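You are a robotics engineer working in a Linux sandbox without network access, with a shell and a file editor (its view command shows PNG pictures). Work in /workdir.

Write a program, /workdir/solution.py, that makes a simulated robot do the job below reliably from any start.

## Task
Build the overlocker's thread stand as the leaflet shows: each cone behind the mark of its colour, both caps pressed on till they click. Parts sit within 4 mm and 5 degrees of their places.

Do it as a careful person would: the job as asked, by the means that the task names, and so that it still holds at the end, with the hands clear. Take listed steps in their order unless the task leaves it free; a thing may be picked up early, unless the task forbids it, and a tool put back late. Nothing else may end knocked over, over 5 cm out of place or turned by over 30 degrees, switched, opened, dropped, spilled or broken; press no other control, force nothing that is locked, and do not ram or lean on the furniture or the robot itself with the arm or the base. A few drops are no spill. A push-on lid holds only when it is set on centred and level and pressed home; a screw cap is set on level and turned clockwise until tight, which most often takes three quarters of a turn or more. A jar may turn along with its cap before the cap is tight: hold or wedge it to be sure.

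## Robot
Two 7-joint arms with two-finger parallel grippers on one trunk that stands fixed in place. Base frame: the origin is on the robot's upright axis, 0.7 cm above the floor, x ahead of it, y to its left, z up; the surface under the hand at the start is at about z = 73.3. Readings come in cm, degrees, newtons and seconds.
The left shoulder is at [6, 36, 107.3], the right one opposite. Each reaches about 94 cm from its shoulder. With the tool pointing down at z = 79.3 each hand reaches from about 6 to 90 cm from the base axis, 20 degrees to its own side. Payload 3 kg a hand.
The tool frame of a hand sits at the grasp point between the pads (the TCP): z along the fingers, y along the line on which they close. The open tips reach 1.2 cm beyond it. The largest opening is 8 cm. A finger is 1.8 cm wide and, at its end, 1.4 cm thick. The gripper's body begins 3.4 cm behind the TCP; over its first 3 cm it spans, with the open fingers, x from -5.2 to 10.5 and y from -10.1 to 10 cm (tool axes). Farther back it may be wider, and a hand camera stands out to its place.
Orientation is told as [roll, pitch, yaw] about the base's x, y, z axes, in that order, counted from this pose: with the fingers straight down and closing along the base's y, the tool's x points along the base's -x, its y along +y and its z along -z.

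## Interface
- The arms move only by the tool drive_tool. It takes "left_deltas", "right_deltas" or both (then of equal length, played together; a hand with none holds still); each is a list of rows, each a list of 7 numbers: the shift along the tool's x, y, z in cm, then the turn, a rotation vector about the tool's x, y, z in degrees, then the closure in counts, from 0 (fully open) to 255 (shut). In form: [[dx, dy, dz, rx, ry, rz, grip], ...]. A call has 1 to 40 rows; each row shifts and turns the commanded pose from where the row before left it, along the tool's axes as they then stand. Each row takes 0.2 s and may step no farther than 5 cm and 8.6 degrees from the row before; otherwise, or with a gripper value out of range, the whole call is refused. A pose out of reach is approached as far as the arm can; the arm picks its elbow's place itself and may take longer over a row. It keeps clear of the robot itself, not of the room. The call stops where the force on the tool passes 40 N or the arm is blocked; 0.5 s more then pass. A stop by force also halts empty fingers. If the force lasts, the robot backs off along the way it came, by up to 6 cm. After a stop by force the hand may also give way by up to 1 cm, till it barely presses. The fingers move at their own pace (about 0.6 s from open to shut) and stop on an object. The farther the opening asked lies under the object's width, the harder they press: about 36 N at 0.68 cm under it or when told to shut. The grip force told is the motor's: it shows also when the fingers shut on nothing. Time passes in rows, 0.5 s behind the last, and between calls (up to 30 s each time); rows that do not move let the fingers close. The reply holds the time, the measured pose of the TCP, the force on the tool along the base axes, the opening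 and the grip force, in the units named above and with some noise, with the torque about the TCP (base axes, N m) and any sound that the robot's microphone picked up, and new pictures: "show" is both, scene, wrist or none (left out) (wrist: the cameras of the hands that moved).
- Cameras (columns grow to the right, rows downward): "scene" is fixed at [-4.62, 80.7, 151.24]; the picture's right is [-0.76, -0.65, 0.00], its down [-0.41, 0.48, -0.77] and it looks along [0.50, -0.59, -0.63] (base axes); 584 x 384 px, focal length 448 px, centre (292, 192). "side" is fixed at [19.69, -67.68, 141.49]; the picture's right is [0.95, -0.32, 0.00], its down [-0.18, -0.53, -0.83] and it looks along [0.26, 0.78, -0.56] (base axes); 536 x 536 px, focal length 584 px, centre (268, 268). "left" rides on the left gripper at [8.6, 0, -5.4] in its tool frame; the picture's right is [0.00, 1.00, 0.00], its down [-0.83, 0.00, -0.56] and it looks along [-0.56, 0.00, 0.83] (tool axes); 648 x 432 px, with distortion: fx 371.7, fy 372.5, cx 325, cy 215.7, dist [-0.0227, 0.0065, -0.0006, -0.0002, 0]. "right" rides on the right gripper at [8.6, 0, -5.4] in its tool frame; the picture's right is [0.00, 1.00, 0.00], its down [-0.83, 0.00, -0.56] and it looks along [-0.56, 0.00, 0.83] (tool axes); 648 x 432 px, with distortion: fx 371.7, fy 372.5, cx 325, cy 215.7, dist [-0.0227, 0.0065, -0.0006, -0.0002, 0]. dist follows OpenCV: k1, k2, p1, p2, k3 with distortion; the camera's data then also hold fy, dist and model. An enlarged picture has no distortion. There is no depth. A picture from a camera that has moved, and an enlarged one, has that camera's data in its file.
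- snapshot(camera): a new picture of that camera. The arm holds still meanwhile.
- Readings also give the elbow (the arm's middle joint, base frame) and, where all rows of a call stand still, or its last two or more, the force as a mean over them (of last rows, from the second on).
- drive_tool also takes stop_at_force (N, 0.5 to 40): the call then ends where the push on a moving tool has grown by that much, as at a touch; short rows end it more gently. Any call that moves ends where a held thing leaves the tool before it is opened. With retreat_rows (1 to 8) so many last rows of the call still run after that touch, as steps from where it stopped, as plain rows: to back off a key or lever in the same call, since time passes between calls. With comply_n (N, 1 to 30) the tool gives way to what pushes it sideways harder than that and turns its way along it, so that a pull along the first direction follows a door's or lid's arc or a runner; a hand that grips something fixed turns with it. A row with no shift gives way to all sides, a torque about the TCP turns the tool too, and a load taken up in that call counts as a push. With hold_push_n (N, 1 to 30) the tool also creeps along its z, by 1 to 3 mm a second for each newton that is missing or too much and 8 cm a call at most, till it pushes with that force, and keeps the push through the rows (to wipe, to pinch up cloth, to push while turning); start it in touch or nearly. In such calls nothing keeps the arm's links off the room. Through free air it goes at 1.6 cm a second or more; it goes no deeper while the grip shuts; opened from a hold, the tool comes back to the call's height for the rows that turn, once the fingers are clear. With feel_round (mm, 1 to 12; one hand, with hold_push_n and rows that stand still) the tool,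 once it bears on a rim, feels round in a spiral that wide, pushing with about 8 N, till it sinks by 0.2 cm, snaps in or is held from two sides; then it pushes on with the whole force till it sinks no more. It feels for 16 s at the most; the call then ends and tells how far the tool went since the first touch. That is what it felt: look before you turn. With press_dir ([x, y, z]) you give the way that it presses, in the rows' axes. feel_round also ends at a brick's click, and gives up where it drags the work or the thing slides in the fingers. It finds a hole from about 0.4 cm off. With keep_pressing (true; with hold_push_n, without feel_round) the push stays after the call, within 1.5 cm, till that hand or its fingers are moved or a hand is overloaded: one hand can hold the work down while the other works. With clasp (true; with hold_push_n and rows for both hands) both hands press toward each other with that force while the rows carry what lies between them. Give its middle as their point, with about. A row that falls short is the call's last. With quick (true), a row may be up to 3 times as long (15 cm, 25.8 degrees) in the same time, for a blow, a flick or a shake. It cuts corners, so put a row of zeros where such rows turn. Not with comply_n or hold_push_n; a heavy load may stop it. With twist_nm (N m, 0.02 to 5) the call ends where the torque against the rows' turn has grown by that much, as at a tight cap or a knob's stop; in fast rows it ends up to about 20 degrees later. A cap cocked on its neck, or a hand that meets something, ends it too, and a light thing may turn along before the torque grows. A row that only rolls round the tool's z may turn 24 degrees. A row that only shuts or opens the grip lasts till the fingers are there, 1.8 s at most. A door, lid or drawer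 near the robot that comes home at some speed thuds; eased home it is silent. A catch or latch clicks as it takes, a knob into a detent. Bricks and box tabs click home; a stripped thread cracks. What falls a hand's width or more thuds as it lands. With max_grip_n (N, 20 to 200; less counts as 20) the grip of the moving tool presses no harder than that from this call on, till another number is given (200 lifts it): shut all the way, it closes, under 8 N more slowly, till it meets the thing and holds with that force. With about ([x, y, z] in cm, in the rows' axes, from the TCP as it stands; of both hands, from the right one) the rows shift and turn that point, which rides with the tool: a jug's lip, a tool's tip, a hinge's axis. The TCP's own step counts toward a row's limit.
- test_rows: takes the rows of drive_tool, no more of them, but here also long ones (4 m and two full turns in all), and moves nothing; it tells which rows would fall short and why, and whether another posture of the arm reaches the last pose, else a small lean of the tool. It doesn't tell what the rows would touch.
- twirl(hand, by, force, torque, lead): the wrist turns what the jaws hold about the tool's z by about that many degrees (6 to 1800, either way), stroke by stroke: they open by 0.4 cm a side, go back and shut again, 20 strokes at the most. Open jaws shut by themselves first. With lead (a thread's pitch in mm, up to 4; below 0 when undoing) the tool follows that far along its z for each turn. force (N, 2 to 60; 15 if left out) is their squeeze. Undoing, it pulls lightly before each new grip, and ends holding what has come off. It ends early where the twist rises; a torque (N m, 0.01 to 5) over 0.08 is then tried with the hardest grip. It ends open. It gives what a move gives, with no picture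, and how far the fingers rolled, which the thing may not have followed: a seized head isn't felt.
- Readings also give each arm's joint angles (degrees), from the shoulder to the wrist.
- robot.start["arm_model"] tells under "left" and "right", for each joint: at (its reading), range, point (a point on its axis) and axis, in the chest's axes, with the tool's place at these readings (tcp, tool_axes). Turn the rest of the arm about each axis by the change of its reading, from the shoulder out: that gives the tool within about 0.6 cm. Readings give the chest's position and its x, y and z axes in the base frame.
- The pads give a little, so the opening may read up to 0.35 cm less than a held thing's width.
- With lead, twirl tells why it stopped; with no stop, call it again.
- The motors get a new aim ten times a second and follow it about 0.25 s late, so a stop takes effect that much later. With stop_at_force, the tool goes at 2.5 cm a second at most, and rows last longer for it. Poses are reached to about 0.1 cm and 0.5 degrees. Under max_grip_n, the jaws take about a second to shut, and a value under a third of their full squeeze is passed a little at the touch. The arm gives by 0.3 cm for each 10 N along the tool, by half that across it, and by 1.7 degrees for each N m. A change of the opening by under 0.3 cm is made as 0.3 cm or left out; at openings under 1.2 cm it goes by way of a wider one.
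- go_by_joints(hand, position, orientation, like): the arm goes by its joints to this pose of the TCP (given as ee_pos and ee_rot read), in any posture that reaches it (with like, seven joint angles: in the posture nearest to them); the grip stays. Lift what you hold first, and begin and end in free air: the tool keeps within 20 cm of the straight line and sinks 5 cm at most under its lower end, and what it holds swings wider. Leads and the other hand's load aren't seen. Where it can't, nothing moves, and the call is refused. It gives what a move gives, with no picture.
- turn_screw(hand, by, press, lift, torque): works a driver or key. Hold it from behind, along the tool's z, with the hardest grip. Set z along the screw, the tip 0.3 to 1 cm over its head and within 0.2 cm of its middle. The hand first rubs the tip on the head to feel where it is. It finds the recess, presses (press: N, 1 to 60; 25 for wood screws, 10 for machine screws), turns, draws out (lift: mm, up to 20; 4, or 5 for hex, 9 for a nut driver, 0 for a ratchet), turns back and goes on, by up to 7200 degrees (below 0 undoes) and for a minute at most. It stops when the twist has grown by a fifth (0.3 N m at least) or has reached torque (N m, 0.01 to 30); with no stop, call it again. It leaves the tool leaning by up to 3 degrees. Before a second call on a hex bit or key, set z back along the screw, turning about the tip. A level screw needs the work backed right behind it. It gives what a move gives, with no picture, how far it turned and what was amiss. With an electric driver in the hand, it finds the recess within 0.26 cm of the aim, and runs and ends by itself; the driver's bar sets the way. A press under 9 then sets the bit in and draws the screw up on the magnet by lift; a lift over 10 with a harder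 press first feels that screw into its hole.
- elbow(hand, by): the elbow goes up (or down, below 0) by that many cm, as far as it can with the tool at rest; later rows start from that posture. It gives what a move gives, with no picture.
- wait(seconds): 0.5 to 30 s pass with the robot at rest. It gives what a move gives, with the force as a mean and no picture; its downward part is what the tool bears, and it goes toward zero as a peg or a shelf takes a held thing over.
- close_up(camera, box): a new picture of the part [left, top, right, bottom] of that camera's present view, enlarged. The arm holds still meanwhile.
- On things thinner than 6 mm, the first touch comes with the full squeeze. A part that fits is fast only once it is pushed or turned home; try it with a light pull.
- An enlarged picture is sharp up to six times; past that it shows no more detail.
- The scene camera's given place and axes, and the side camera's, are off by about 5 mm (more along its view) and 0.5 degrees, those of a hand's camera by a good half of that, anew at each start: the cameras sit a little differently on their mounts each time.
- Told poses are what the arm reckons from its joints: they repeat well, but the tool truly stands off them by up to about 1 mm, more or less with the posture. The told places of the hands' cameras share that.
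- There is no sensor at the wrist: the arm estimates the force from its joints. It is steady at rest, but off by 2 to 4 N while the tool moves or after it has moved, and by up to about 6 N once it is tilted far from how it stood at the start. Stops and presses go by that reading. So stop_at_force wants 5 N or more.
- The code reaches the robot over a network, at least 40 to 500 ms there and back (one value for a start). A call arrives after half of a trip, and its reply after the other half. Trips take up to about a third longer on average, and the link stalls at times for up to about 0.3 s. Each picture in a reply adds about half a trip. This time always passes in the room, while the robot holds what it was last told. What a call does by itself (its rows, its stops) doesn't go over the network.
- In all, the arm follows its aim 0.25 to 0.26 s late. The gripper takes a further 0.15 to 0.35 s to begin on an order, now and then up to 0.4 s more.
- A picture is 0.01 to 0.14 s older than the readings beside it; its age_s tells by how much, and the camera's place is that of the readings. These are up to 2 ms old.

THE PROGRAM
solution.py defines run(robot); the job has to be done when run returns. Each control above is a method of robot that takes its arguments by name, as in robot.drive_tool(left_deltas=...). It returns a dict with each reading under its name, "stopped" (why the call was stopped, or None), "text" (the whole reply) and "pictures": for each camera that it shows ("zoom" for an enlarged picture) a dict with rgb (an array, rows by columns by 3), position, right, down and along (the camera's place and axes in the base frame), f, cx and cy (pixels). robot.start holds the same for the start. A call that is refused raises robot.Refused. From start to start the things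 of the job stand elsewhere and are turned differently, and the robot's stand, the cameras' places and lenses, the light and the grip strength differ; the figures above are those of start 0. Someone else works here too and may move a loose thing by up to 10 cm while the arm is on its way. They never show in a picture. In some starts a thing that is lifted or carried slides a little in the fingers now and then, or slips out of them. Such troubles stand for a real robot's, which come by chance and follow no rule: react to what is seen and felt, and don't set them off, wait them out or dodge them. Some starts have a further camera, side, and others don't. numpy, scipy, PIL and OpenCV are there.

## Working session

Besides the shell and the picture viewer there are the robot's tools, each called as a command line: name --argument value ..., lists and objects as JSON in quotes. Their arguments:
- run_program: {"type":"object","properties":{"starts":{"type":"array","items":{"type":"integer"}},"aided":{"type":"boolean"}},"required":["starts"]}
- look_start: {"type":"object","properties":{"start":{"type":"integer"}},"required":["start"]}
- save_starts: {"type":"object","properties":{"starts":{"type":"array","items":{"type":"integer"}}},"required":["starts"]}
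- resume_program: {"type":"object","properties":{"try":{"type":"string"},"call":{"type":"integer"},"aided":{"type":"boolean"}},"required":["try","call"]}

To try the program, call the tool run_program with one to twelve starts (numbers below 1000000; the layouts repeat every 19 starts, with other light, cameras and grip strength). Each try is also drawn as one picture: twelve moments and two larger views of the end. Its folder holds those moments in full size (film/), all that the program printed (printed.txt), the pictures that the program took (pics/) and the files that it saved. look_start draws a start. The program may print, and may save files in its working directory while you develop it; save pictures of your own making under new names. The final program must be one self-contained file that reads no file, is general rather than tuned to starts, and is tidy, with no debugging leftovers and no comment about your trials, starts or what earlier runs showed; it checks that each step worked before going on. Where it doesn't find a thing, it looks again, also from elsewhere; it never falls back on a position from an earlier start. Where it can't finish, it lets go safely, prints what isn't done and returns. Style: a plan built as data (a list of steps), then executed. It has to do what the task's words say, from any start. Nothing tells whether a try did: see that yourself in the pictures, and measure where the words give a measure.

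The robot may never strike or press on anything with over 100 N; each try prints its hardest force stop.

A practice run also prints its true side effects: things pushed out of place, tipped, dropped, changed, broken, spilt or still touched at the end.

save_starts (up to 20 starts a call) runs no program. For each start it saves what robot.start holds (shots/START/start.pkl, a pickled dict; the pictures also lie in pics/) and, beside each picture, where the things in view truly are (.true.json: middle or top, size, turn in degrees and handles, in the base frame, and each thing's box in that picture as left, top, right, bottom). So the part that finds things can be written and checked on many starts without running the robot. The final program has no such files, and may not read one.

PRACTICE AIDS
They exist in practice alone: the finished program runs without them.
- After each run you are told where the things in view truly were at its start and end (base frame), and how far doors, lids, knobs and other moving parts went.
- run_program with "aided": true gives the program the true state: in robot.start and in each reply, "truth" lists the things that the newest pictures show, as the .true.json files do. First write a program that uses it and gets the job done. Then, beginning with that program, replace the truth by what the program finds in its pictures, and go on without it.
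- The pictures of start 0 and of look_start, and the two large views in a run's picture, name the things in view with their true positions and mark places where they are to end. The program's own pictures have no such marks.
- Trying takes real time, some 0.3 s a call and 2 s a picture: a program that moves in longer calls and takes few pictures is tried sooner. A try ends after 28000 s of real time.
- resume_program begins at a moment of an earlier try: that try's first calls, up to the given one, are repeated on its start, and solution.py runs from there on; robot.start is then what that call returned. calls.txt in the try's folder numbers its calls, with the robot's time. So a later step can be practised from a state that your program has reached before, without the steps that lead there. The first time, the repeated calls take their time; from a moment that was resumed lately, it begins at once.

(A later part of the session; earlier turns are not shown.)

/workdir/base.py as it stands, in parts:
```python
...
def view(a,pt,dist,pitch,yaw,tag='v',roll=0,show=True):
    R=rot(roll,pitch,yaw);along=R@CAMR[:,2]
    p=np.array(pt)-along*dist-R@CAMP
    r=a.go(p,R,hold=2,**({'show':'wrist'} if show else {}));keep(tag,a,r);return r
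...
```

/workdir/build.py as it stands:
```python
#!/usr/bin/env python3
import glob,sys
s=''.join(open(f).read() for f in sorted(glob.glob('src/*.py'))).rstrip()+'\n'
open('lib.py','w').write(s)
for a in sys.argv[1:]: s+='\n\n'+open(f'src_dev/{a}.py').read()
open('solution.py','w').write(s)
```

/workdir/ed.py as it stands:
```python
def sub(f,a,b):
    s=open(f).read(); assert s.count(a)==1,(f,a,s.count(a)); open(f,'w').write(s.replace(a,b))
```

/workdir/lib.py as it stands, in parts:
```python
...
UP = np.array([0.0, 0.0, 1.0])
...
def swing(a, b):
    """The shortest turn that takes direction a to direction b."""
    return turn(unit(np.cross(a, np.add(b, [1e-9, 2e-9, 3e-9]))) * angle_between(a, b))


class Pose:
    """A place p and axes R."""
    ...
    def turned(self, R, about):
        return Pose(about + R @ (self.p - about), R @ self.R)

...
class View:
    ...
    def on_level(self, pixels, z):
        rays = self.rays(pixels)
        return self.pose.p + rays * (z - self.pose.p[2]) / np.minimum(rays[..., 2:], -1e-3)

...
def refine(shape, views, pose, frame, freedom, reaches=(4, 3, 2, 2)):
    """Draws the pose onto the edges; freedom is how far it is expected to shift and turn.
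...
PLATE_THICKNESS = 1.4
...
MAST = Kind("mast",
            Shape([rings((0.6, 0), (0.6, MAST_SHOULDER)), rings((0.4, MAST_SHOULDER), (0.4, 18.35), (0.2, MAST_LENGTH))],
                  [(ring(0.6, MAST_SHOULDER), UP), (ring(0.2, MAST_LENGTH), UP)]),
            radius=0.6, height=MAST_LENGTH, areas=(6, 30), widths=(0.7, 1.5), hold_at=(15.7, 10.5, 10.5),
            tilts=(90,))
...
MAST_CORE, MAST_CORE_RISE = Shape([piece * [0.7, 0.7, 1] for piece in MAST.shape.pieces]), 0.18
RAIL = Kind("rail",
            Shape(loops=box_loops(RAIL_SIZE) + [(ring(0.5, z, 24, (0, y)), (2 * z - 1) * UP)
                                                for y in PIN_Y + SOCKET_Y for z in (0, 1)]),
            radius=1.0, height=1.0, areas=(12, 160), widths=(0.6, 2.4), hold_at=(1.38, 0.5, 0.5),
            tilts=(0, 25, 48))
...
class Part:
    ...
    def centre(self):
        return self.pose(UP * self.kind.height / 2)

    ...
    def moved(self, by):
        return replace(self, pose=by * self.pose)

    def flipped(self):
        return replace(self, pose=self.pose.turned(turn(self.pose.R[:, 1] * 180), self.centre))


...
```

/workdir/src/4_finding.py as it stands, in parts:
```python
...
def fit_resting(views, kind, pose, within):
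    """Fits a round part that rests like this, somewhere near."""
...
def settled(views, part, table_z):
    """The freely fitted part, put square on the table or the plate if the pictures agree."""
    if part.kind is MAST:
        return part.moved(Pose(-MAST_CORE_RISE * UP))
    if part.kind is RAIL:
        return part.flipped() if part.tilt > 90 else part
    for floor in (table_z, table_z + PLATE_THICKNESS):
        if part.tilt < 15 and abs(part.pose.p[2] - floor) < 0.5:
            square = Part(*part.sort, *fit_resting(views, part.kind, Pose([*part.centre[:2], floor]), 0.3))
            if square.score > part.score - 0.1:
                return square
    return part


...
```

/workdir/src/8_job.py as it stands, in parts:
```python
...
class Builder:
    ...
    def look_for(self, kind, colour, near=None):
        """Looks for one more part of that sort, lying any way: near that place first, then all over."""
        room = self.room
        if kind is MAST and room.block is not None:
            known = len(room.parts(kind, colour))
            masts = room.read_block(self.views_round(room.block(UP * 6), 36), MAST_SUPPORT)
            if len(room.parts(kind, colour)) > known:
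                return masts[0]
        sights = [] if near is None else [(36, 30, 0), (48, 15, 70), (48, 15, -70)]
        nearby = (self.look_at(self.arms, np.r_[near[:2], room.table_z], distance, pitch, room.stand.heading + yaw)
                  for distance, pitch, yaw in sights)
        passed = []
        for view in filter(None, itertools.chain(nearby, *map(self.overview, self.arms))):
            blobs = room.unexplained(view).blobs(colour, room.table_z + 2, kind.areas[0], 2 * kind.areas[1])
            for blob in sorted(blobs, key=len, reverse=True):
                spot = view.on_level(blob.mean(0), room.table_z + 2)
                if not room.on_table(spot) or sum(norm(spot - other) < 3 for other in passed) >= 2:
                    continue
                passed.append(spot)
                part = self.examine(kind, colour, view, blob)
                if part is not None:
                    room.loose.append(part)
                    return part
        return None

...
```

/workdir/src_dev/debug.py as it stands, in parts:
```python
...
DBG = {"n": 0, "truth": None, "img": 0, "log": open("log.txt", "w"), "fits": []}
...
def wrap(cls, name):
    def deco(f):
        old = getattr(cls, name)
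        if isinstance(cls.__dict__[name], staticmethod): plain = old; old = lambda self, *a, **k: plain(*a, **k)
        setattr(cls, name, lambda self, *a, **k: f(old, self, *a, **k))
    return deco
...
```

run_program --starts '[41,43]' --aided true

```text
start 41: the program ran to its end; ended at 964 s after 431 calls; force stops 0; side effects: none; picture: runs/011_start41/film.png
truly, at the start (base frame, cm): cone dish middle [46.9, -4.6, 73.9], turned 179.0 degrees; cone adapter middle [40.7, 8.9, 74.9], turned 39.0 degrees; overlock cone middle [50.3, 55.8, 78.6], turned -117.0 degrees; cone dish middle [67.7, -23.7, 73.9], turned 131.0 degrees; cone adapter middle [45.5, -22.9, 74.9], turned 114.0 degrees; overlock cone middle [40.8, 40.5, 78.6], turned 108.0 degrees; cone dish middle [64.6, 15.0, 73.9], turned -41.0 degrees; cone adapter middle [35.9, -1.2, 74.9], turned 155.0 degrees; overlock cone middle [39.8, 56.3, 78.6], turned -84.0 degrees; cone dish middle [57.1, -16.7, 73.9], turned 143.0 degrees; cone adapter middle [66.6, -0.1, 74.9], turned 11.0 degrees; overlock cone middle [53.7, 43.6, 78.6], turned -18.0 degrees; stand mast middle [64.5, -9.0, 83.0], turned -87.0 degrees; stand mast middle [64.8, -15.4, 83.0], turned -87.0 degrees; thread guide rail middle [65.5, 38.9, 75.0], turned -87.0 degrees; mast cap middle [38.7, 22.8, 74.3], turned 117.0 degrees
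truly, at the end (base frame, cm): cone dish middle [56.5, 29.8, 75.3], turned -154.0 degrees; cone adapter middle [56.5, 29.9, 76.7], turned 87.0 degrees; overlock cone middle [56.4, 29.9, 80.4], turned -129.0 degrees; cone dish middle [57.6, 7.1, 75.3], turned 88.0 degrees; cone adapter middle [57.7, 7.1, 76.7], turned 177.0 degrees; overlock cone middle [56.9, 22.3, 80.4], turned 66.0 degrees; cone dish middle [56.9, 22.3, 75.3], turned -68.0 degrees; cone adapter middle [56.8, 22.3, 76.7], turned 82.0 degrees; overlock cone middle [57.3, 14.7, 80.4], turned -156.0 degrees; cone dish middle [57.2, 14.6, 75.3], turned 165.0 degrees; cone adapter middle [57.3, 14.7, 76.7], turned -1.0 degrees; overlock cone middle [57.7, 7.1, 80.4], turned -55.0 degrees; stand mast middle [56.2, 35.6, 84.1], turned -42.0 degrees; stand mast middle [57.9, 1.3, 84.0], turned -101.0 degrees; thread guide rail middle [57.1, 18.4, 91.8], turned 93.0 degrees; mast cap middle [57.9, 1.3, 93.3], turned 61.0 degrees

start 43: the program ran to its end; ended at 794 s after 387 calls; force stops 0; side effects: none; picture: runs/011_start43/film.png
truly, at the start (base frame, cm): cone dish middle [60.7, -28.1, 74.8], turned -154.0 degrees; cone adapter middle [48.2, 5.0, 75.8], turned 109.0 degrees; overlock cone middle [69.9, 52.9, 79.4], turned -66.0 degrees; cone dish middle [48.3, -19.0, 74.8], turned -43.0 degrees; cone adapter middle [55.2, 14.1, 75.8], turned -123.0 degrees; overlock cone middle [50.9, 39.3, 79.4], turned -139.0 degrees; cone dish middle [74.5, 9.5, 74.8], turned 119.0 degrees; cone adapter middle [44.6, 26.5, 75.8], turned 117.0 degrees; overlock cone middle [59.9, 53.7, 79.4], turned -70.0 degrees; cone dish middle [72.9, -4.9, 74.8], turned 73.0 degrees; cone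 adapter middle [56.2, -6.9, 75.8], turned 19.0 degrees; overlock cone middle [60.7, 42.2, 79.4], turned 178.0 degrees; stand mast middle [71.3, -11.9, 83.9], turned -95.0 degrees; stand mast middle [70.7, -18.2, 83.9], turned -95.0 degrees; thread guide rail middle [78.5, 33.8, 75.9], turned -94.0 degrees; mast cap middle [50.3, 30.0, 75.2], turned 95.0 degrees
truly, at the end (base frame, cm): cone dish middle [66.6, 4.9, 76.2], turned -173.0 degrees; cone adapter middle [67.3, 12.6, 77.6], turned 91.0 degrees; overlock cone middle [68.5, 27.7, 81.2], turned -86.0 degrees; cone dish middle [67.3, 12.6, 76.2], turned -4.0 degrees; cone adapter middle [67.9, 20.2, 77.6], turned -83.0 degrees; overlock cone middle [67.9, 20.2, 81.2], turned 175.0 degrees; cone dish middle [68.5, 27.7, 76.2], turned 115.0 degrees; cone adapter middle [68.5, 27.7, 77.6], turned 114.0 degrees; overlock cone middle [67.3, 12.6, 81.2], turned -150.0 degrees; cone dish middle [67.9, 20.1, 76.2], turned 137.0 degrees; cone adapter middle [66.6, 5.0, 77.6], turned -17.0 degrees; overlock cone middle [66.7, 5.0, 81.2], turned 127.0 degrees; stand mast middle [69.0, 33.5, 84.9], turned -66.0 degrees; stand mast middle [66.2, -0.8, 84.9], turned -125.0 degrees; thread guide rail middle [67.6, 16.4, 92.6], turned -95.0 degrees; mast cap middle [69.0, 33.5, 94.1], turned 106.0 degrees
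```

```bash
cd /workdir && ./rep.py 011 -s; awk '/=== left mast/,/@ result/' runs/011_start43/log.txt | sed -E 's/q \[[^]]*\]//; s/true-in-tool.*//; s/\((left|right) hand\).*//' | cut -c1-170
```

```text
== 011_start41 17 done; snaps 2 p cpu 72
   !! adapter on pin 2: the adapter has slipped out of the fingers
   examine adapter white v138 from 138 to 144 None
   examine adapter white v138 from 144 to 151 None
   examine adapter white v138 from 151 to 157 (array([44.99,  5.57, 74.97]), 0.81, 'tilt 0.0 err [-0.01 -0.03  0.07] truetilt 0')
   !! guide rail: the rail has slipped out of the fingers
   examine rail cream v332 from 332 to 338 (array([65.62, 38.9 , 74.97]), 0.89, 'tilt 7.5 err [ 0.02  0.   -0.03] truetilt 0')
   !! guide rail: the rail is put down on a free spot
   examine rail cream v353 from 353 to 359 (array([40.91, 11.85, 73.84]), 0.88, 'tilt 1.1 err [ 0.01 -0.05  0.04] truetilt 0')
== 011_start43 17 done; snaps 2 p cpu 46
   !! dish on pin 2: the dish has slipped out of the fingers
   examine dish black v66 from 66 to 73 (array([72.81, -4.86, 74.81]), 0.62, 'tilt 0.0 err [0.01 0.04 0.01] truetilt 0')
('grip', 'adapter', '') 16 [0.71 0.73 0.77] 0.84 0.93
('grip', 'cap', '') 8 [0.89 0.89 0.89] 0.9199999999999999 0.98
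('grip', 'cone', '') 16 [0.92 0.93 0.94] 0.98 1.0
('grip', 'dish', '') 16 [0.8  0.82 0.83] 0.86 0.95
('grip', 'mast', '') 8 [0.88 0.9  0.91] 0.9299999999999999 0.97
('grip', 'rail', '') 4 [0.8  0.81 0.9 ] 0.855 0.91
('resting', 'adapter', 'True') 9 [0.69 0.78 0.78] 0.8 0.86
('resting', 'cap', 'True') 4 [0.99 0.99 1.  ] 0.995 1.0
('resting', 'cone', 'True') 8 [0.76 0.83 0.83] 0.87 0.91
('resting', 'dish', 'True') 9 [0.93 0.94 0.95] 0.96 0.98
('resting', 'mast', 'True') 4 [0.68 0.7  0.76] 0.73 0.79
('resting', 'rail', 'True') 4 [0.89 0.92 0.93] 0.925 0.93
('seated', 'adapter', 'False') 1 [0.43] 0.43 0.43
('seated', 'adapter', 'True') 8 [0.64 0.66 0.67] 0.7 0.76
('seated', 'cap', 'True') 4 [0.89 0.94 0.94] 0.94 0.97
('seated', 'cone', 'True') 8 [0.82 0.82 0.84] 0.855 0.92
('seated', 'dish', 'True') 8 [0.75 0.83 0.83] 0.86 0.9
('seated', 'mast', 'True') 4 [0.7  0.73 0.73] 0.73 0.76
('seated', 'rail', 'True') 2 [0.88 0.92] 0.9 0.92
@ === left mast cpu 38
@ take left mast [ 71.3  -11.93  83.91] tilt 0 open 2.7 lean,yaw [  0. -12.   0.] -40 cost 4.8
   #272 571.1 l11  [71.37, -11.9, 96.35] [0.1, -11.9, -39.6] F [0.8, 0.6, -0.4] w 8.0 0.1   
@ resting mast v273 sup 0.68 True tilt 0.0 err [-0.13  0.05  0.01] truetilt 0 moved [-0.13  0.07  0.  ]
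   #274 573.0 l3  [71.15, -11.9, 95.22] [0.2, -11.9, -39.6] F [0.9, 0.3, 0.4] w 2.69 0.0   
   #275 575.5 l10 {'stop_at_force': 9.0} [71.18, -11.89, 90.29] [0.1, -11.9, -39.6] F [0.5, -0.2, 0.7] w 2.69 0.0   
   #276 576.9 l2  [71.18, -11.89, 90.29] [0.1, -11.9, -39.6] F [0.4, -0.2, 0.7] w 1.18 29.8   
   #277 578.6 l6  [71.18, -11.88, 93.81] [0.1, -11.9, -39.6] F [1.4, -0.7, -2.6] w 1.18 28.6   
   #278 587.4 l40  [68.98, 33.36, 107.94] [0.3, -11.8, -9.7] F [0.6, -0.3, -0.5] w 1.18 28.8   
   #279 589.1 l6  [68.97, 33.4, 99.99] [0.3, -11.8, -9.7] F [0.6, 0.9, -0.4] w 1.18 29.3   
@ grip mast v280 sup 0.88 foot [ 3.12  0.   15.42] axis [-11.25  -0.05] tilt 0.6 err [-0.01 -0.08 -0.04] truetilt 0 
@ stand sup 0.73 [0.03 0.02 0.01] -0.0
   #282 591.8 l9 {'stop_at_force': 9.0} [68.98, 33.34, 95.75] [0.3, -11.8, -9.7] F [0.1, 0.5, 0.4] w 1.18 29.1   
@ grip mast v283 sup 0.92 foot [ 3.11  0.02 15.39] axis [-11.24  -0.09] tilt 0.6 err [ 0.01 -0.02  0.05] truetilt 0 
@ stand sup 0.89 [-0.01 -0.01 -0.01] 0.03
   #285 593.2 l3  [68.98, 33.32, 95.41] [0.0, -11.4, -9.6] F [0.0, 0.7, 0.2] w 1.17 28.6   
   #286 594.4 l3  [68.98, 33.32, 95.41] [0.0, -11.4, -9.6] F [0.0, 0.7, 0.2] w 1.17 28.9   
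   #287 595.5 l3  [69.03, 33.47, 95.4] [0.0, -11.4, -9.7] F [-0.5, 0.0, -0.3] w 1.17 29.1   
   #288 596.7 l3  [68.98, 33.34, 95.35] [0.0, -11.4, -9.6] F [-0.3, 0.7, -0.5] w 1.17 29.2   
   #289 601.0 l19 {'stop_at_force': 9.0} [69.05, 33.34, 91.3] [0.0, -11.3, -9.6] F [0.4, 1.2, 7.2] w 1.17 28.6   
   #290 602.8 l2  [69.05, 33.34, 91.3] [0.0, -11.4, -9.7] F [1.3, 0.9, 1.2] w 2.36 0.1   
   #291 604.2 l4  [68.97, 33.36, 96.96] [0.1, -11.4, -9.7] F [0.6, 1.0, -0.6] w 2.36 0.1   
   #292 605.9 l2  [68.99, 33.37, 96.99] [0.1, -11.4, -9.7] F [0.4, 0.9, -0.5] w 7.97 0.1   
@ seated mast True v293 sup 0.73 col True local [-0.12  0.02 -0.02] tilt 0.2 err [-0.06 -0.07 -0.02] truetilt 0
@ result left mast True
```

View /workdir/runs/011_start41/film.png

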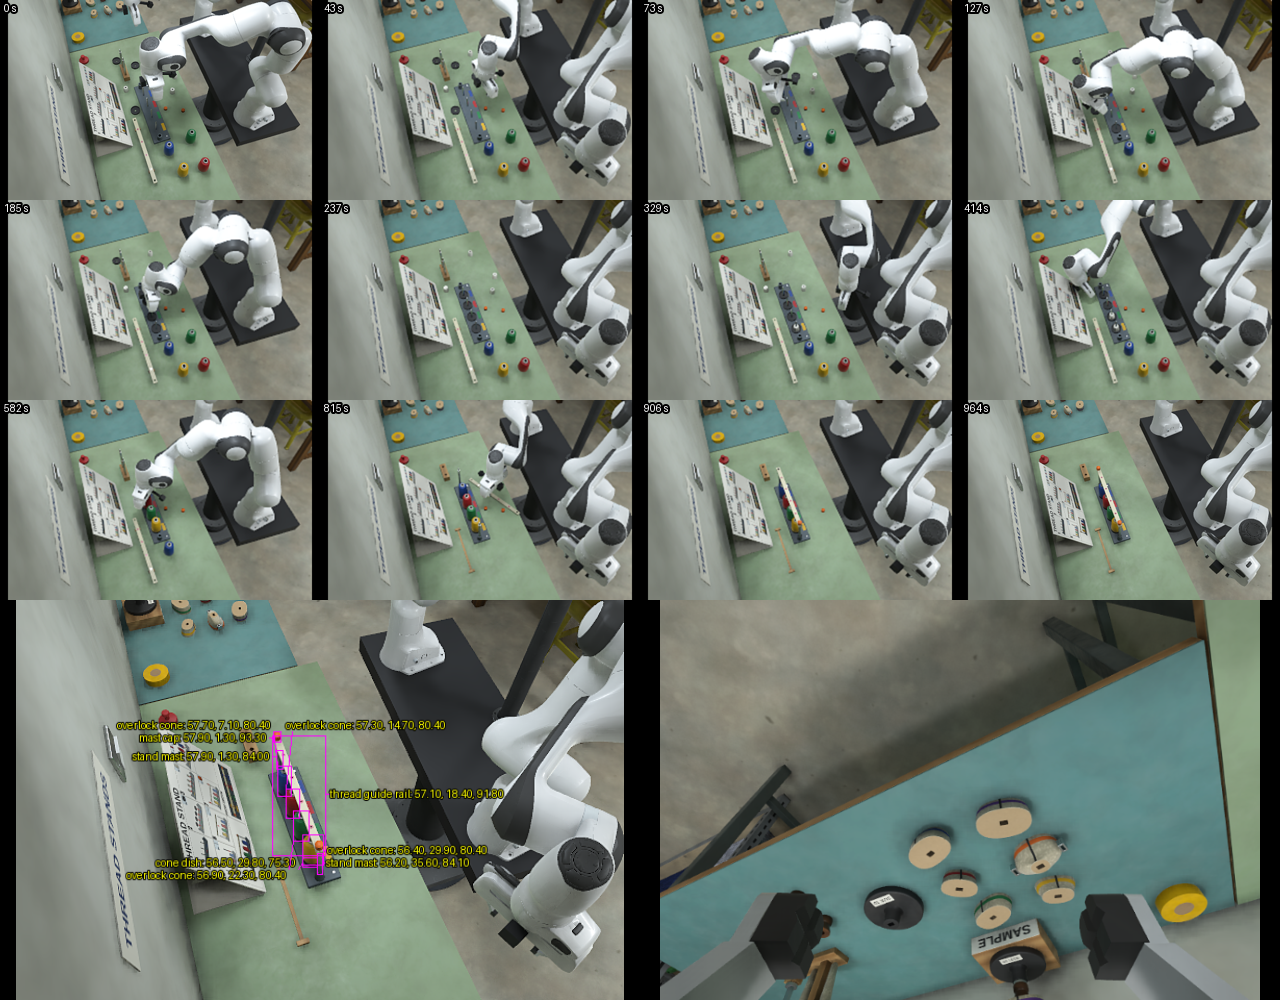

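```bash
cd /workdir && grep -B3 -A4 "seated adapter False" runs/011*/log.txt | cut -c1-200; python3 - <<'EOF'
from ed import sub
f='src/4_finding.py'
sub(f,'''    """The freely fitted part, put square on the table or the plate if the pictures agree."""
    if part.kind is MAST:
        return part.moved(Pose(-MAST_CORE_RISE * UP))
    if part.kind is RAIL:
        return part.flipped() if part.tilt > 90 else part
    for floor in (table_z, table_z + PLATE_THICKNESS):
        if part.tilt < 15 and abs(part.pose.p[2] - floor) < 0.5:
            square = Part(*part.sort, *fit_resting(views, part.kind, Pose([*part.centre[:2], floor]), 0.3))
            if square.score > part.score - 0.1:
                return square
    return part
''','''    """The freely fitted part, put square on what it rests on if the pictures agree."""
    if part.kind is MAST:
        return part.moved(Pose(-MAST_CORE_RISE * UP))
    if part.kind is RAIL:
        part = part.flipped() if part.tilt > 90 else part
        pose = part.pose.turned(swing(part.pose.axis, UP), part.centre)
        fits = [refine(RAIL.shape, views, pose, pose, (0.3, 0.3, 0.3, 0, 0, 1))]
    else:
        fits = [fit_resting(views, part.kind, Pose([*part.centre[:2], floor]), 0.3)
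                for floor in (table_z, table_z + PLATE_THICKNESS) if abs(part.pose.p[2] - floor) < 0.5]
    return next((Part(*part.sort, *fit) for fit in fits if part.tilt < 15 and fit[1] > part.score - 0.1), part)
''')
EOF
cat > src_dev/drops.py <<'EOF'
CHANCE = {"dish": 0.4, "adapter": 0.35, "cone": 0.3, "mast": 0.4, "rail": 0.5, "cap": 0.4}
@wrap(Builder, "carry_out")
def _(old, self, step):
    DBG["drop"] = RNG.random() < CHANCE[step.kind.name]; DBG["when"] = (0.05, 1.0)
    return old(self, step)
EOF
./build.py debug drop drops; python3 t19.py 011 | cut -c1-120
```

```text
runs/011_start43/log.txt-   #177 382.5 r2  [67.36, 12.55, 81.75] [0.1, -11.8, -9.1] F [-0.1, -0.9, 2.9] w 4.03 0.1 q [32, 58, 12, 69, -25, 48, 62]  
runs/011_start43/log.txt-   #178 383.8 r4  [67.3, 12.54, 87.72] [0.0, -11.8, -9.1] F [0.9, -1.6, 0.7] w 4.03 0.0 q [30, 52, 14, 70, -25, 52, 62]  
runs/011_start43/log.txt-   #179 385.2 r2  [67.31, 12.53, 87.75] [0.0, -11.8, -9.1] F [0.7, -1.7, 1.0] w 8.0 0.0 q [30, 52, 14, 70, -25, 52, 62]  
runs/011_start43/log.txt:@ seated adapter False v180 sup 0.43 col 0.92 local [0.01 0.02 0.07] tilt 0.3 err [-0.01 -0.07  0.07] truetilt 0
runs/011_start43/log.txt-   #181 388.4 r12  [64.77, 11.04, 93.38] [0.2, -0.1, 30.4] F [-1.2, 0.5, -0.8] w 8.0 0.1 q [22, 48, 26, 70, -21, 66, 18]  
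runs/011_start43/log.txt-@ seated adapter True v182 sup 0.73 col 0.93 local [-0.    0.01  0.17] tilt 0.2 err [-0.02 -0.08  0.18] truetilt 0
runs/011_start43/log.txt-@ result adapter on pin 3 True
runs/011_start43/log.txt-@ === adapter on pin 4 cpu 32
011_start41 adapter 138 true 0 1.53 None 0.0s
011_start41 adapter 138 true 0 1.53 None 16.8s
011_start41 adapter 138 true 0 1.53 sup 0.81 ev 8.5 tilt 0.0 err [-0.01 -0.03  0.07] 6.5s
011_start41 rail 332 true 0 1.63 sup 0.84 ev 64.3 tilt 0.0 err [-0.04 -0.   -0.  ] 2.1s
011_start41 rail 353 true 0 0.43 sup 0.88 ev 73.5 tilt 0.0 err [ 0.02 -0.05  0.04] 3.8s
011_start43 dish 66 true 0 0.59 sup 0.62 ev 8.5 tilt 0.0 err [0.01 0.04 0.01] 7.0s
```

View /workdir/v/a.jpg

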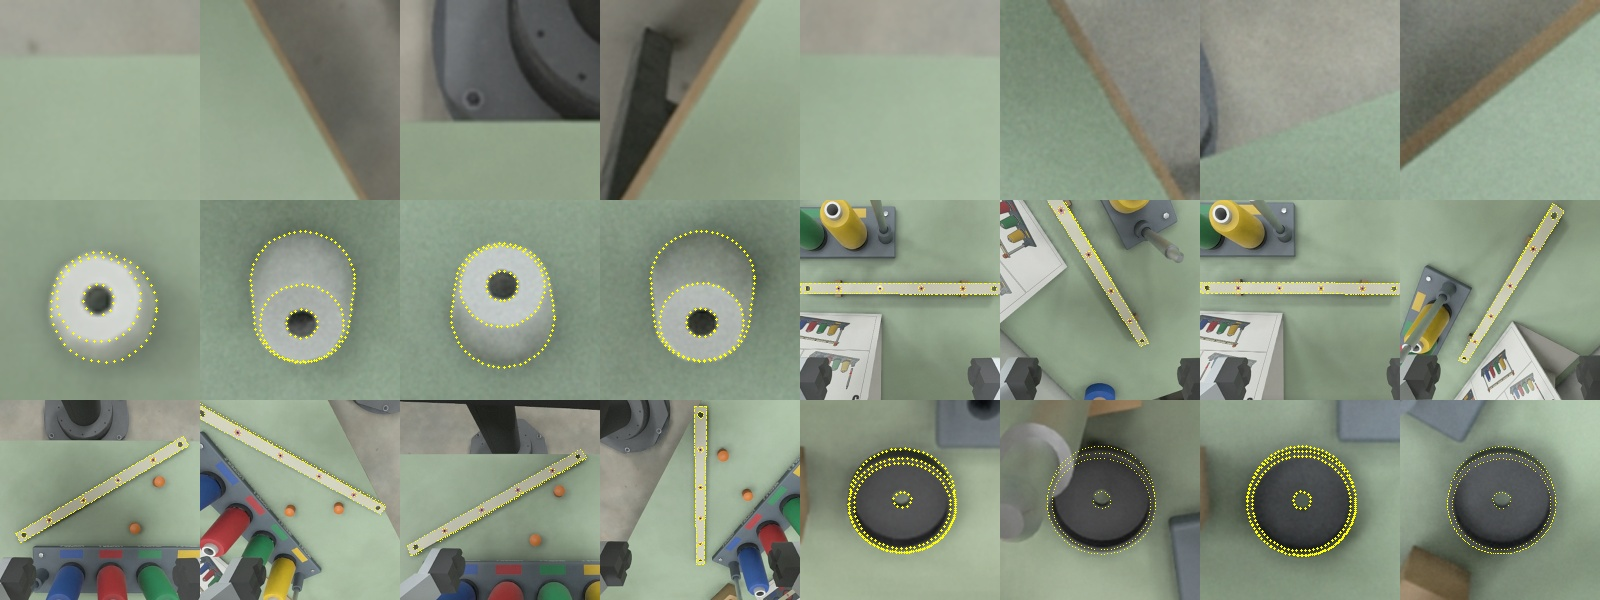

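```bash
cd /workdir && python3 - <<'EOF'
from ed import sub
f='src/8_job.py'
sub(f,'''            for blob in sorted(blobs, key=len, reverse=True):
                spot = view.on_level(blob.mean(0), room.table_z + 2)
''','''            spots = [view.on_level(blob.mean(0), room.table_z + 2) for blob in blobs]
            odds = [len(blob) / (1 if near is None else 4 + norm((spot - near)[:2])) ** 2 for blob, spot in zip(blobs, spots)]
            for _, blob, spot in sorted(zip(odds, blobs, spots), key=lambda option: -option[0]):
''')
EOF
./build.py debug drop drops
```

```text
(no output)
```

run_program --starts '[57,58,59,60,61,62]' --aided true

```text
start 57: the program ran to its end; ended at 1523 s after 612 calls; force stops 0; side effects: none; picture: runs/012_start57/film.png
truly, at the start (base frame, cm): cone dish middle [41.9, 23.6, 73.7], turned 18.0 degrees; cone adapter middle [32.6, 18.8, 74.7], turned -53.0 degrees; overlock cone middle [48.0, 58.9, 78.3], turned -104.0 degrees; cone dish middle [60.1, -23.8, 73.7], turned -92.0 degrees; cone adapter middle [51.7, -13.5, 74.7], turned 61.0 degrees; overlock cone middle [31.4, 41.3, 78.3], turned -162.0 degrees; cone dish middle [62.5, 1.8, 73.7], turned -158.0 degrees; cone adapter middle [33.0, 10.4, 74.7], turned 169.0 degrees; overlock cone middle [37.8, 54.9, 78.3], turned -104.0 degrees; cone dish middle [37.6, -4.8, 73.7], turned 44.0 degrees; cone adapter middle [37.5, -16.8, 74.7], turned 94.0 degrees; overlock cone middle [50.8, 47.4, 78.3], turned -74.0 degrees; stand mast middle [62.9, -6.1, 82.8], turned -80.0 degrees; stand mast middle [64.0, -12.4, 82.8], turned -80.0 degrees; thread guide rail middle [58.2, 41.6, 74.8], turned -80.0 degrees; mast cap middle [39.1, 37.3, 74.1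], turned 128.0 degrees
truly, at the end (base frame, cm): cone dish middle [50.3, 31.5, 75.1], turned 62.0 degrees; cone adapter middle [50.3, 31.5, 76.5], turned -17.0 degrees; overlock cone middle [50.2, 31.6, 80.1], turned -139.0 degrees; cone dish middle [52.9, 16.5, 75.1], turned -146.0 degrees; cone adapter middle [52.9, 16.5, 76.5], turned 116.0 degrees; overlock cone middle [51.7, 23.8, 80.1], turned -171.0 degrees; cone dish middle [54.2, 9.0, 75.1], turned -118.0 degrees; cone adapter middle [51.6, 23.9, 76.5], turned -141.0 degrees; overlock cone middle [52.9, 16.5, 80.1], turned -81.0 degrees; cone dish middle [51.6, 24.0, 75.1], turned 100.0 degrees; cone adapter middle [54.2, 9.1, 76.5], turned 164.0 degrees; overlock cone middle [54.2, 9.1, 80.1], turned 10.0 degrees; stand mast middle [49.3, 37.2, 83.8], turned -33.0 degrees; stand mast middle [55.2, 3.3, 83.8], turned -35.0 degrees; thread guide rail middle [52.3, 20.2, 91.5], turned -80.0 degrees; mast cap middle [49.3, 37.1, 93.0], turned 168.0 degrees

start 58: the program ran to its end; ended at 567 s after 213 calls; force stops 0; side effects: none; picture: runs/012_start58/film.png
truly, at the start (base frame, cm): cone dish middle [76.5, -30.2, 74.6], turned 119.0 degrees; cone adapter middle [64.3, -13.8, 75.6], turned 168.0 degrees; overlock cone middle [52.0, 50.6, 79.3], turned 63.0 degrees; cone dish middle [70.8, -5.2, 74.6], turned 169.0 degrees; cone adapter middle [50.5, -12.6, 75.6], turned -60.0 degrees; overlock cone middle [36.1, 32.8, 79.3], turned -84.0 degrees; cone dish middle [39.8, 4.5, 74.6], turned 152.0 degrees; cone adapter middle [48.3, -5.3, 75.6], turned -45.0 degrees; overlock cone middle [44.2, 42.2, 79.3], turned -80.0 degrees; cone dish middle [60.6, -26.5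, 74.6], turned 2.0 degrees; cone adapter middle [68.9, 4.4, 75.6], turned -10.0 degrees; overlock cone middle [55.3, 40.5, 79.3], turned -113.0 degrees; stand mast middle [69.3, -16.2, 83.7], turned -82.0 degrees; stand mast middle [70.2, -22.5, 83.7], turned -82.0 degrees; thread guide rail middle [66.3, 31.6, 75.7], turned -82.0 degrees; mast cap middle [44.5, 22.7, 75.0], turned 179.0 degrees
truly, at the end (base frame, cm): cone dish middle [61.1, -0.8, 76.0], turned 151.0 degrees; cone adapter middle [64.3, -13.8, 75.6], turned 168.0 degrees; overlock cone middle [52.0, 50.6, 79.3], turned 63.0 degrees; cone dish middle [59.1, 14.3, 76.0], turned 157.0 degrees; cone adapter middle [50.5, -12.6, 75.6], turned -60.0 degrees; overlock cone middle [36.1, 32.8, 79.3], turned -84.0 degrees; cone dish middle [58.0, 21.8, 76.0], turned -163.0 degrees; cone adapter middle [48.3, -5.3, 75.6], turned -45.0 degrees; overlock cone middle [44.2, 42.2, 79.3], turned -80.0 degrees; cone dish middle [60.1, 6.8, 76.0], turned 10.0 degrees; cone adapter middle [65.0, 9.9, 75.5], turned -176.0 degrees; overlock cone middle [55.3, 40.5, 79.3], turned -113.0 degrees; stand mast middle [69.3, -16.2, 83.7], turned -82.0 degrees; stand mast middle [70.2, -22.5, 83.7], turned -82.0 degrees; thread guide rail middle [66.3, 31.7, 75.7], turned -82.0 degrees; mast cap middle [44.5, 22.7, 75.0], turned 179.0 degrees

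start 59: the program ran to its end; ended at 1571 s after 544 calls; force stops 0; side effects: none; picture: runs/012_start59/film.png
truly, at the start (base frame, cm): cone dish middle [41.6, 2.8, 75.1], turned -133.0 degrees; cone adapter middle [48.8, 17.5, 76.1], turned -118.0 degrees; overlock cone middle [62.9, 58.3, 79.8], turned -81.0 degrees; cone dish middle [70.8, -25.5, 75.1], turned -33.0 degrees; cone adapter middle [37.4, 42.2, 76.1], turned -93.0 degrees; overlock cone middle [44.2, 49.0, 79.8], turned -98.0 degrees; cone dish middle [71.9, -13.4, 75.1], turned 146.0 degrees; cone adapter middle [39.3, -13.7, 76.1], turned 101.0 degrees; overlock cone middle [53.9, 62.6, 79.8], turned -99.0 degrees; cone dish middle [58.1, -0.4, 75.1], turned -97.0 degrees; cone adapter middle [50.4, -0.5, 76.1], turned -138.0 degrees; overlock cone middle [57.1, 46.4, 79.8], turned 121.0 degrees; stand mast middle [62.1, -6.5, 84.2], turned -93.0 degrees; stand mast middle [61.8, -12.8, 84.2], turned -93.0 degrees; thread guide rail middle [68.0, 41.1, 76.2], turned -93.0 degrees; mast cap middle [49.0, 29.6, 75.5], turned 80.0 degrees
truly, at the end (base frame, cm): cone dish middle [58.1, 33.0, 76.5], turned -92.0 degrees; cone adapter middle [57.7, 25.4, 77.9], turned 105.0 degrees; overlock cone middle [58.1, 33.0, 81.6], turned -99.0 degrees; cone dish middle [56.9, 10.2, 76.5], turned -44.0 degrees; cone adapter middle [58.1, 33.0, 77.9], turned -96.0 degrees; overlock cone middle [57.8, 25.4, 81.6], turned -84.0 degrees; cone dish middle [57.4, 17.9, 76.5], turned 122.0 degrees; cone adapter middle [56.9, 10.2, 77.9], turned 69.0 degrees; overlock cone middle [57.3, 18.0, 81.6], turned -84.0 degrees; cone dish middle [57.8, 25.4, 76.5], turned -40.0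 degrees; cone adapter middle [57.3, 17.9, 77.9], turned 142.0 degrees; overlock cone middle [57.0, 10.2, 81.6], turned 134.0 degrees; stand mast middle [66.9, 13.9, 75.1], turned -179.0 degrees; stand mast middle [61.8, -12.8, 84.2], turned -93.0 degrees; thread guide rail middle [68.0, 41.1, 76.2], turned -93.0 degrees; mast cap middle [49.0, 29.6, 75.5], turned 80.0 degrees

start 60: the program ran to its end; ended at 1094 s after 440 calls; force stops 0; side effects: none; picture: runs/012_start60/film.png
truly, at the start (base frame, cm): cone dish middle [46.9, -4.6, 74.3], turned 179.0 degrees; cone adapter middle [40.7, 9.0, 75.3], turned 39.0 degrees; overlock cone middle [50.3, 55.8, 79.0], turned -117.0 degrees; cone dish middle [67.7, -23.6, 74.3], turned 131.0 degrees; cone adapter middle [45.5, -22.9, 75.3], turned 114.0 degrees; overlock cone middle [40.8, 40.6, 79.0], turned 108.0 degrees; cone dish middle [64.5, 15.1, 74.3], turned -41.0 degrees; cone adapter middle [35.9, -1.1, 75.3], turned 155.0 degrees; overlock cone middle [39.7, 56.3, 79.0], turned -84.0 degrees; cone dish middle [57.1, -16.7, 74.3], turned 143.0 degrees; cone adapter middle [66.6, -0.1, 75.3], turned 11.0 degrees; overlock cone middle [53.6, 43.6, 79.0], turned -18.0 degrees; stand mast middle [64.5, -9.0, 83.4], turned -87.0 degrees; stand mast middle [64.8, -15.3, 83.4], turned -87.0 degrees; thread guide rail middle [65.5, 39.0, 75.4], turned -87.0 degrees; mast cap middle [38.7, 22.8, 74.7], turned 117.0 degrees
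truly, at the end (base frame, cm): cone dish middle [56.5, 29.9, 75.7], turned -148.0 degrees; cone adapter middle [56.5, 29.9, 77.1], turned 86.0 degrees; overlock cone middle [56.5, 29.9, 80.8], turned -129.0 degrees; cone dish middle [57.6, 7.1, 75.7], turned 179.0 degrees; cone adapter middle [57.6, 7.1, 77.1], turned -106.0 degrees; overlock cone middle [56.9, 22.4, 80.8], turned 66.0 degrees; cone dish middle [56.9, 22.3, 75.7], turned -68.0 degrees; cone adapter middle [56.9, 22.3, 77.1], turned -157.0 degrees; overlock cone middle [57.3, 14.7, 80.8], turned -66.0 degrees; cone dish middle [57.3, 14.7, 75.7], turned 126.0 degrees; cone adapter middle [57.2, 14.7, 77.1], turned -1.0 degrees; overlock cone middle [69.4, 28.9, 76.1], turned -171.0 degrees; stand mast middle [64.5, -9.0, 83.4], turned -87.0 degrees; stand mast middle [64.8, -15.3, 83.4], turned -87.0 degrees; thread guide rail middle [64.3, 38.8, 75.4], turned -91.0 degrees; mast cap middle [38.7, 22.8, 74.7], turned 117.0 degrees

start 61: the program ran to its end; ended at 999 s after 403 calls; force stops 0; side effects: none; picture: runs/012_start61/film.png
truly, at the start (base frame, cm): cone dish middle [69.1, -5.9, 73.9], turned 127.0 degrees; cone adapter middle [75.9, 5.7, 74.9], turned 152.0 degrees; overlock cone middle [50.7, 62.4, 78.5], turned -72.0 degrees; cone dish middle [55.3, -0.1, 73.9], turned 67.0 degrees; cone adapter middle [55.2, 16.3, 74.9], turned 66.0 degrees; overlock cone middle [43.3, 47.3, 78.5], turned -57.0 degrees; cone dish middle [59.3, -12.1, 73.9], turned -94.0 degrees; cone adapter middle [50.1, 23.7, 74.9], turned -35.0 degrees; overlock cone middle [38.5, 59.0, 78.5], turned -90.0 degrees; cone dish middle [87.5, -16.0, 73.9], turned 76.0 degrees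; cone adapter middle [42.8, 29.9, 74.9], turned -97.0 degrees; overlock cone middle [57.0, 50.7, 78.5], turned 169.0 degrees; stand mast middle [76.1, -0.7, 83.0], turned -77.0 degrees; stand mast middle [77.5, -6.9, 83.0], turned -77.0 degrees; thread guide rail middle [69.6, 43.2, 75.0], turned -77.0 degrees; mast cap middle [42.0, 37.6, 74.3], turned 69.0 degrees
truly, at the end (base frame, cm): cone dish middle [63.3, 28.8, 75.3], turned 170.0 degrees; cone adapter middle [66.6, 14.0, 76.7], turned 101.0 degrees; overlock cone middle [61.5, 36.3, 80.3], turned -90.0 degrees; cone dish middle [61.6, 36.3, 75.3], turned 123.0 degrees; cone adapter middle [64.9, 21.4, 76.7], turned 50.0 degrees; overlock cone middle [63.3, 28.9, 80.3], turned -30.0 degrees; cone dish middle [65.0, 21.4, 75.3], turned 49.0 degrees; cone adapter middle [63.3, 28.8, 76.7], turned 3.0 degrees; overlock cone middle [64.8, 21.3, 80.3], turned -69.0 degrees; cone dish middle [66.6, 13.9, 75.3], turned 46.0 degrees; cone adapter middle [61.6, 36.3, 76.7], turned -74.0 degrees; overlock cone middle [74.4, 26.9, 77.8], turned 103.0 degrees; stand mast middle [76.1, -0.7, 83.0], turned -77.0 degrees; stand mast middle [77.5, -6.9, 83.0], turned -77.0 degrees; thread guide rail middle [69.5, 43.3, 75.0], turned -77.0 degrees; mast cap middle [42.0, 37.6, 74.3], turned 69.0 degrees

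start 62: the program ran to its end; ended at 4031 s after 1600 calls; force stops 0; side effects: stand cap0 on the floor; stand cone green was dropped, not set down; stand cone red was dropped, not set down; stand mast0 was dropped, not set down; picture: runs/012_start62/film.png
truly, at the start (base frame, cm): cone dish middle [50.3, -32.2, 73.7], turned -154.0 degrees; cone adapter middle [37.9, 0.8, 74.7], turned 109.0 degrees; overlock cone middle [59.5, 48.7, 78.3], turned -66.0 degrees; cone dish middle [37.9, -23.1, 73.7], turned -43.0 degrees; cone adapter middle [44.8, 9.9, 74.7], turned -123.0 degrees; overlock cone middle [40.5, 35.1, 78.3], turned -139.0 degrees; cone dish middle [64.2, 5.4, 73.7], turned 119.0 degrees; cone adapter middle [34.2, 22.4, 74.7], turned 117.0 degrees; overlock cone middle [49.6, 49.6, 78.3], turned -70.0 degrees; cone dish middle [62.5, -9.0, 73.7], turned 73.0 degrees; cone adapter middle [45.8, -11.0, 74.7], turned 19.0 degrees; overlock cone middle [50.3, 38.1, 78.3], turned 178.0 degrees; stand mast middle [60.9, -16.0, 82.8], turned -95.0 degrees; stand mast middle [60.4, -22.4, 82.8], turned -95.0 degrees; thread guide rail middle [68.2, 29.6, 74.8], turned -94.0 degrees; mast cap middle [39.9, 25.8, 74.1], turned 95.0 degrees
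truly, at the end (base frame, cm): cone dish middle [56.2, 0.8, 75.1], turned -174.0 degrees; cone adapter middle [56.8, 8.4, 76.5], turned -102.0 degrees; overlock cone middle [58.1, 23.5, 80.1], turned -86.0 degrees; cone dish middle [56.8, 8.4, 75.1], turned 13.0 degrees; cone adapter middle [57.5, 16.0, 76.5], turned -174.0 degrees; overlock cone middle [57.5, 16.0, 80.1], turned -165.0 degrees; cone dish middle [58.2, 23.5, 75.1], turned 115.0 degrees; cone adapter middle [58.1, 23.5, 76.5], turned 53.0 degrees; overlock cone middle [56.7, 8.3, 80.1], turned -14.0 degrees; cone dish middle [57.5, 16.0, 75.1], turned 173.0 degrees; cone adapter middle [56.3, 0.8, 76.5], turned -16.0 degrees; overlock cone middle [56.3, 0.8, 80.1], turned -142.0 degrees; stand mast middle [61.3, 11.6, 75.0], turned -136.0 degrees; stand mast middle [58.6, 29.3, 83.8], turned -64.0 degrees; thread guide rail middle [68.2, 29.6, 74.8], turned -94.0 degrees; mast cap middle [-49.3, -220.5, 0.1], turned 60.0 degrees
```

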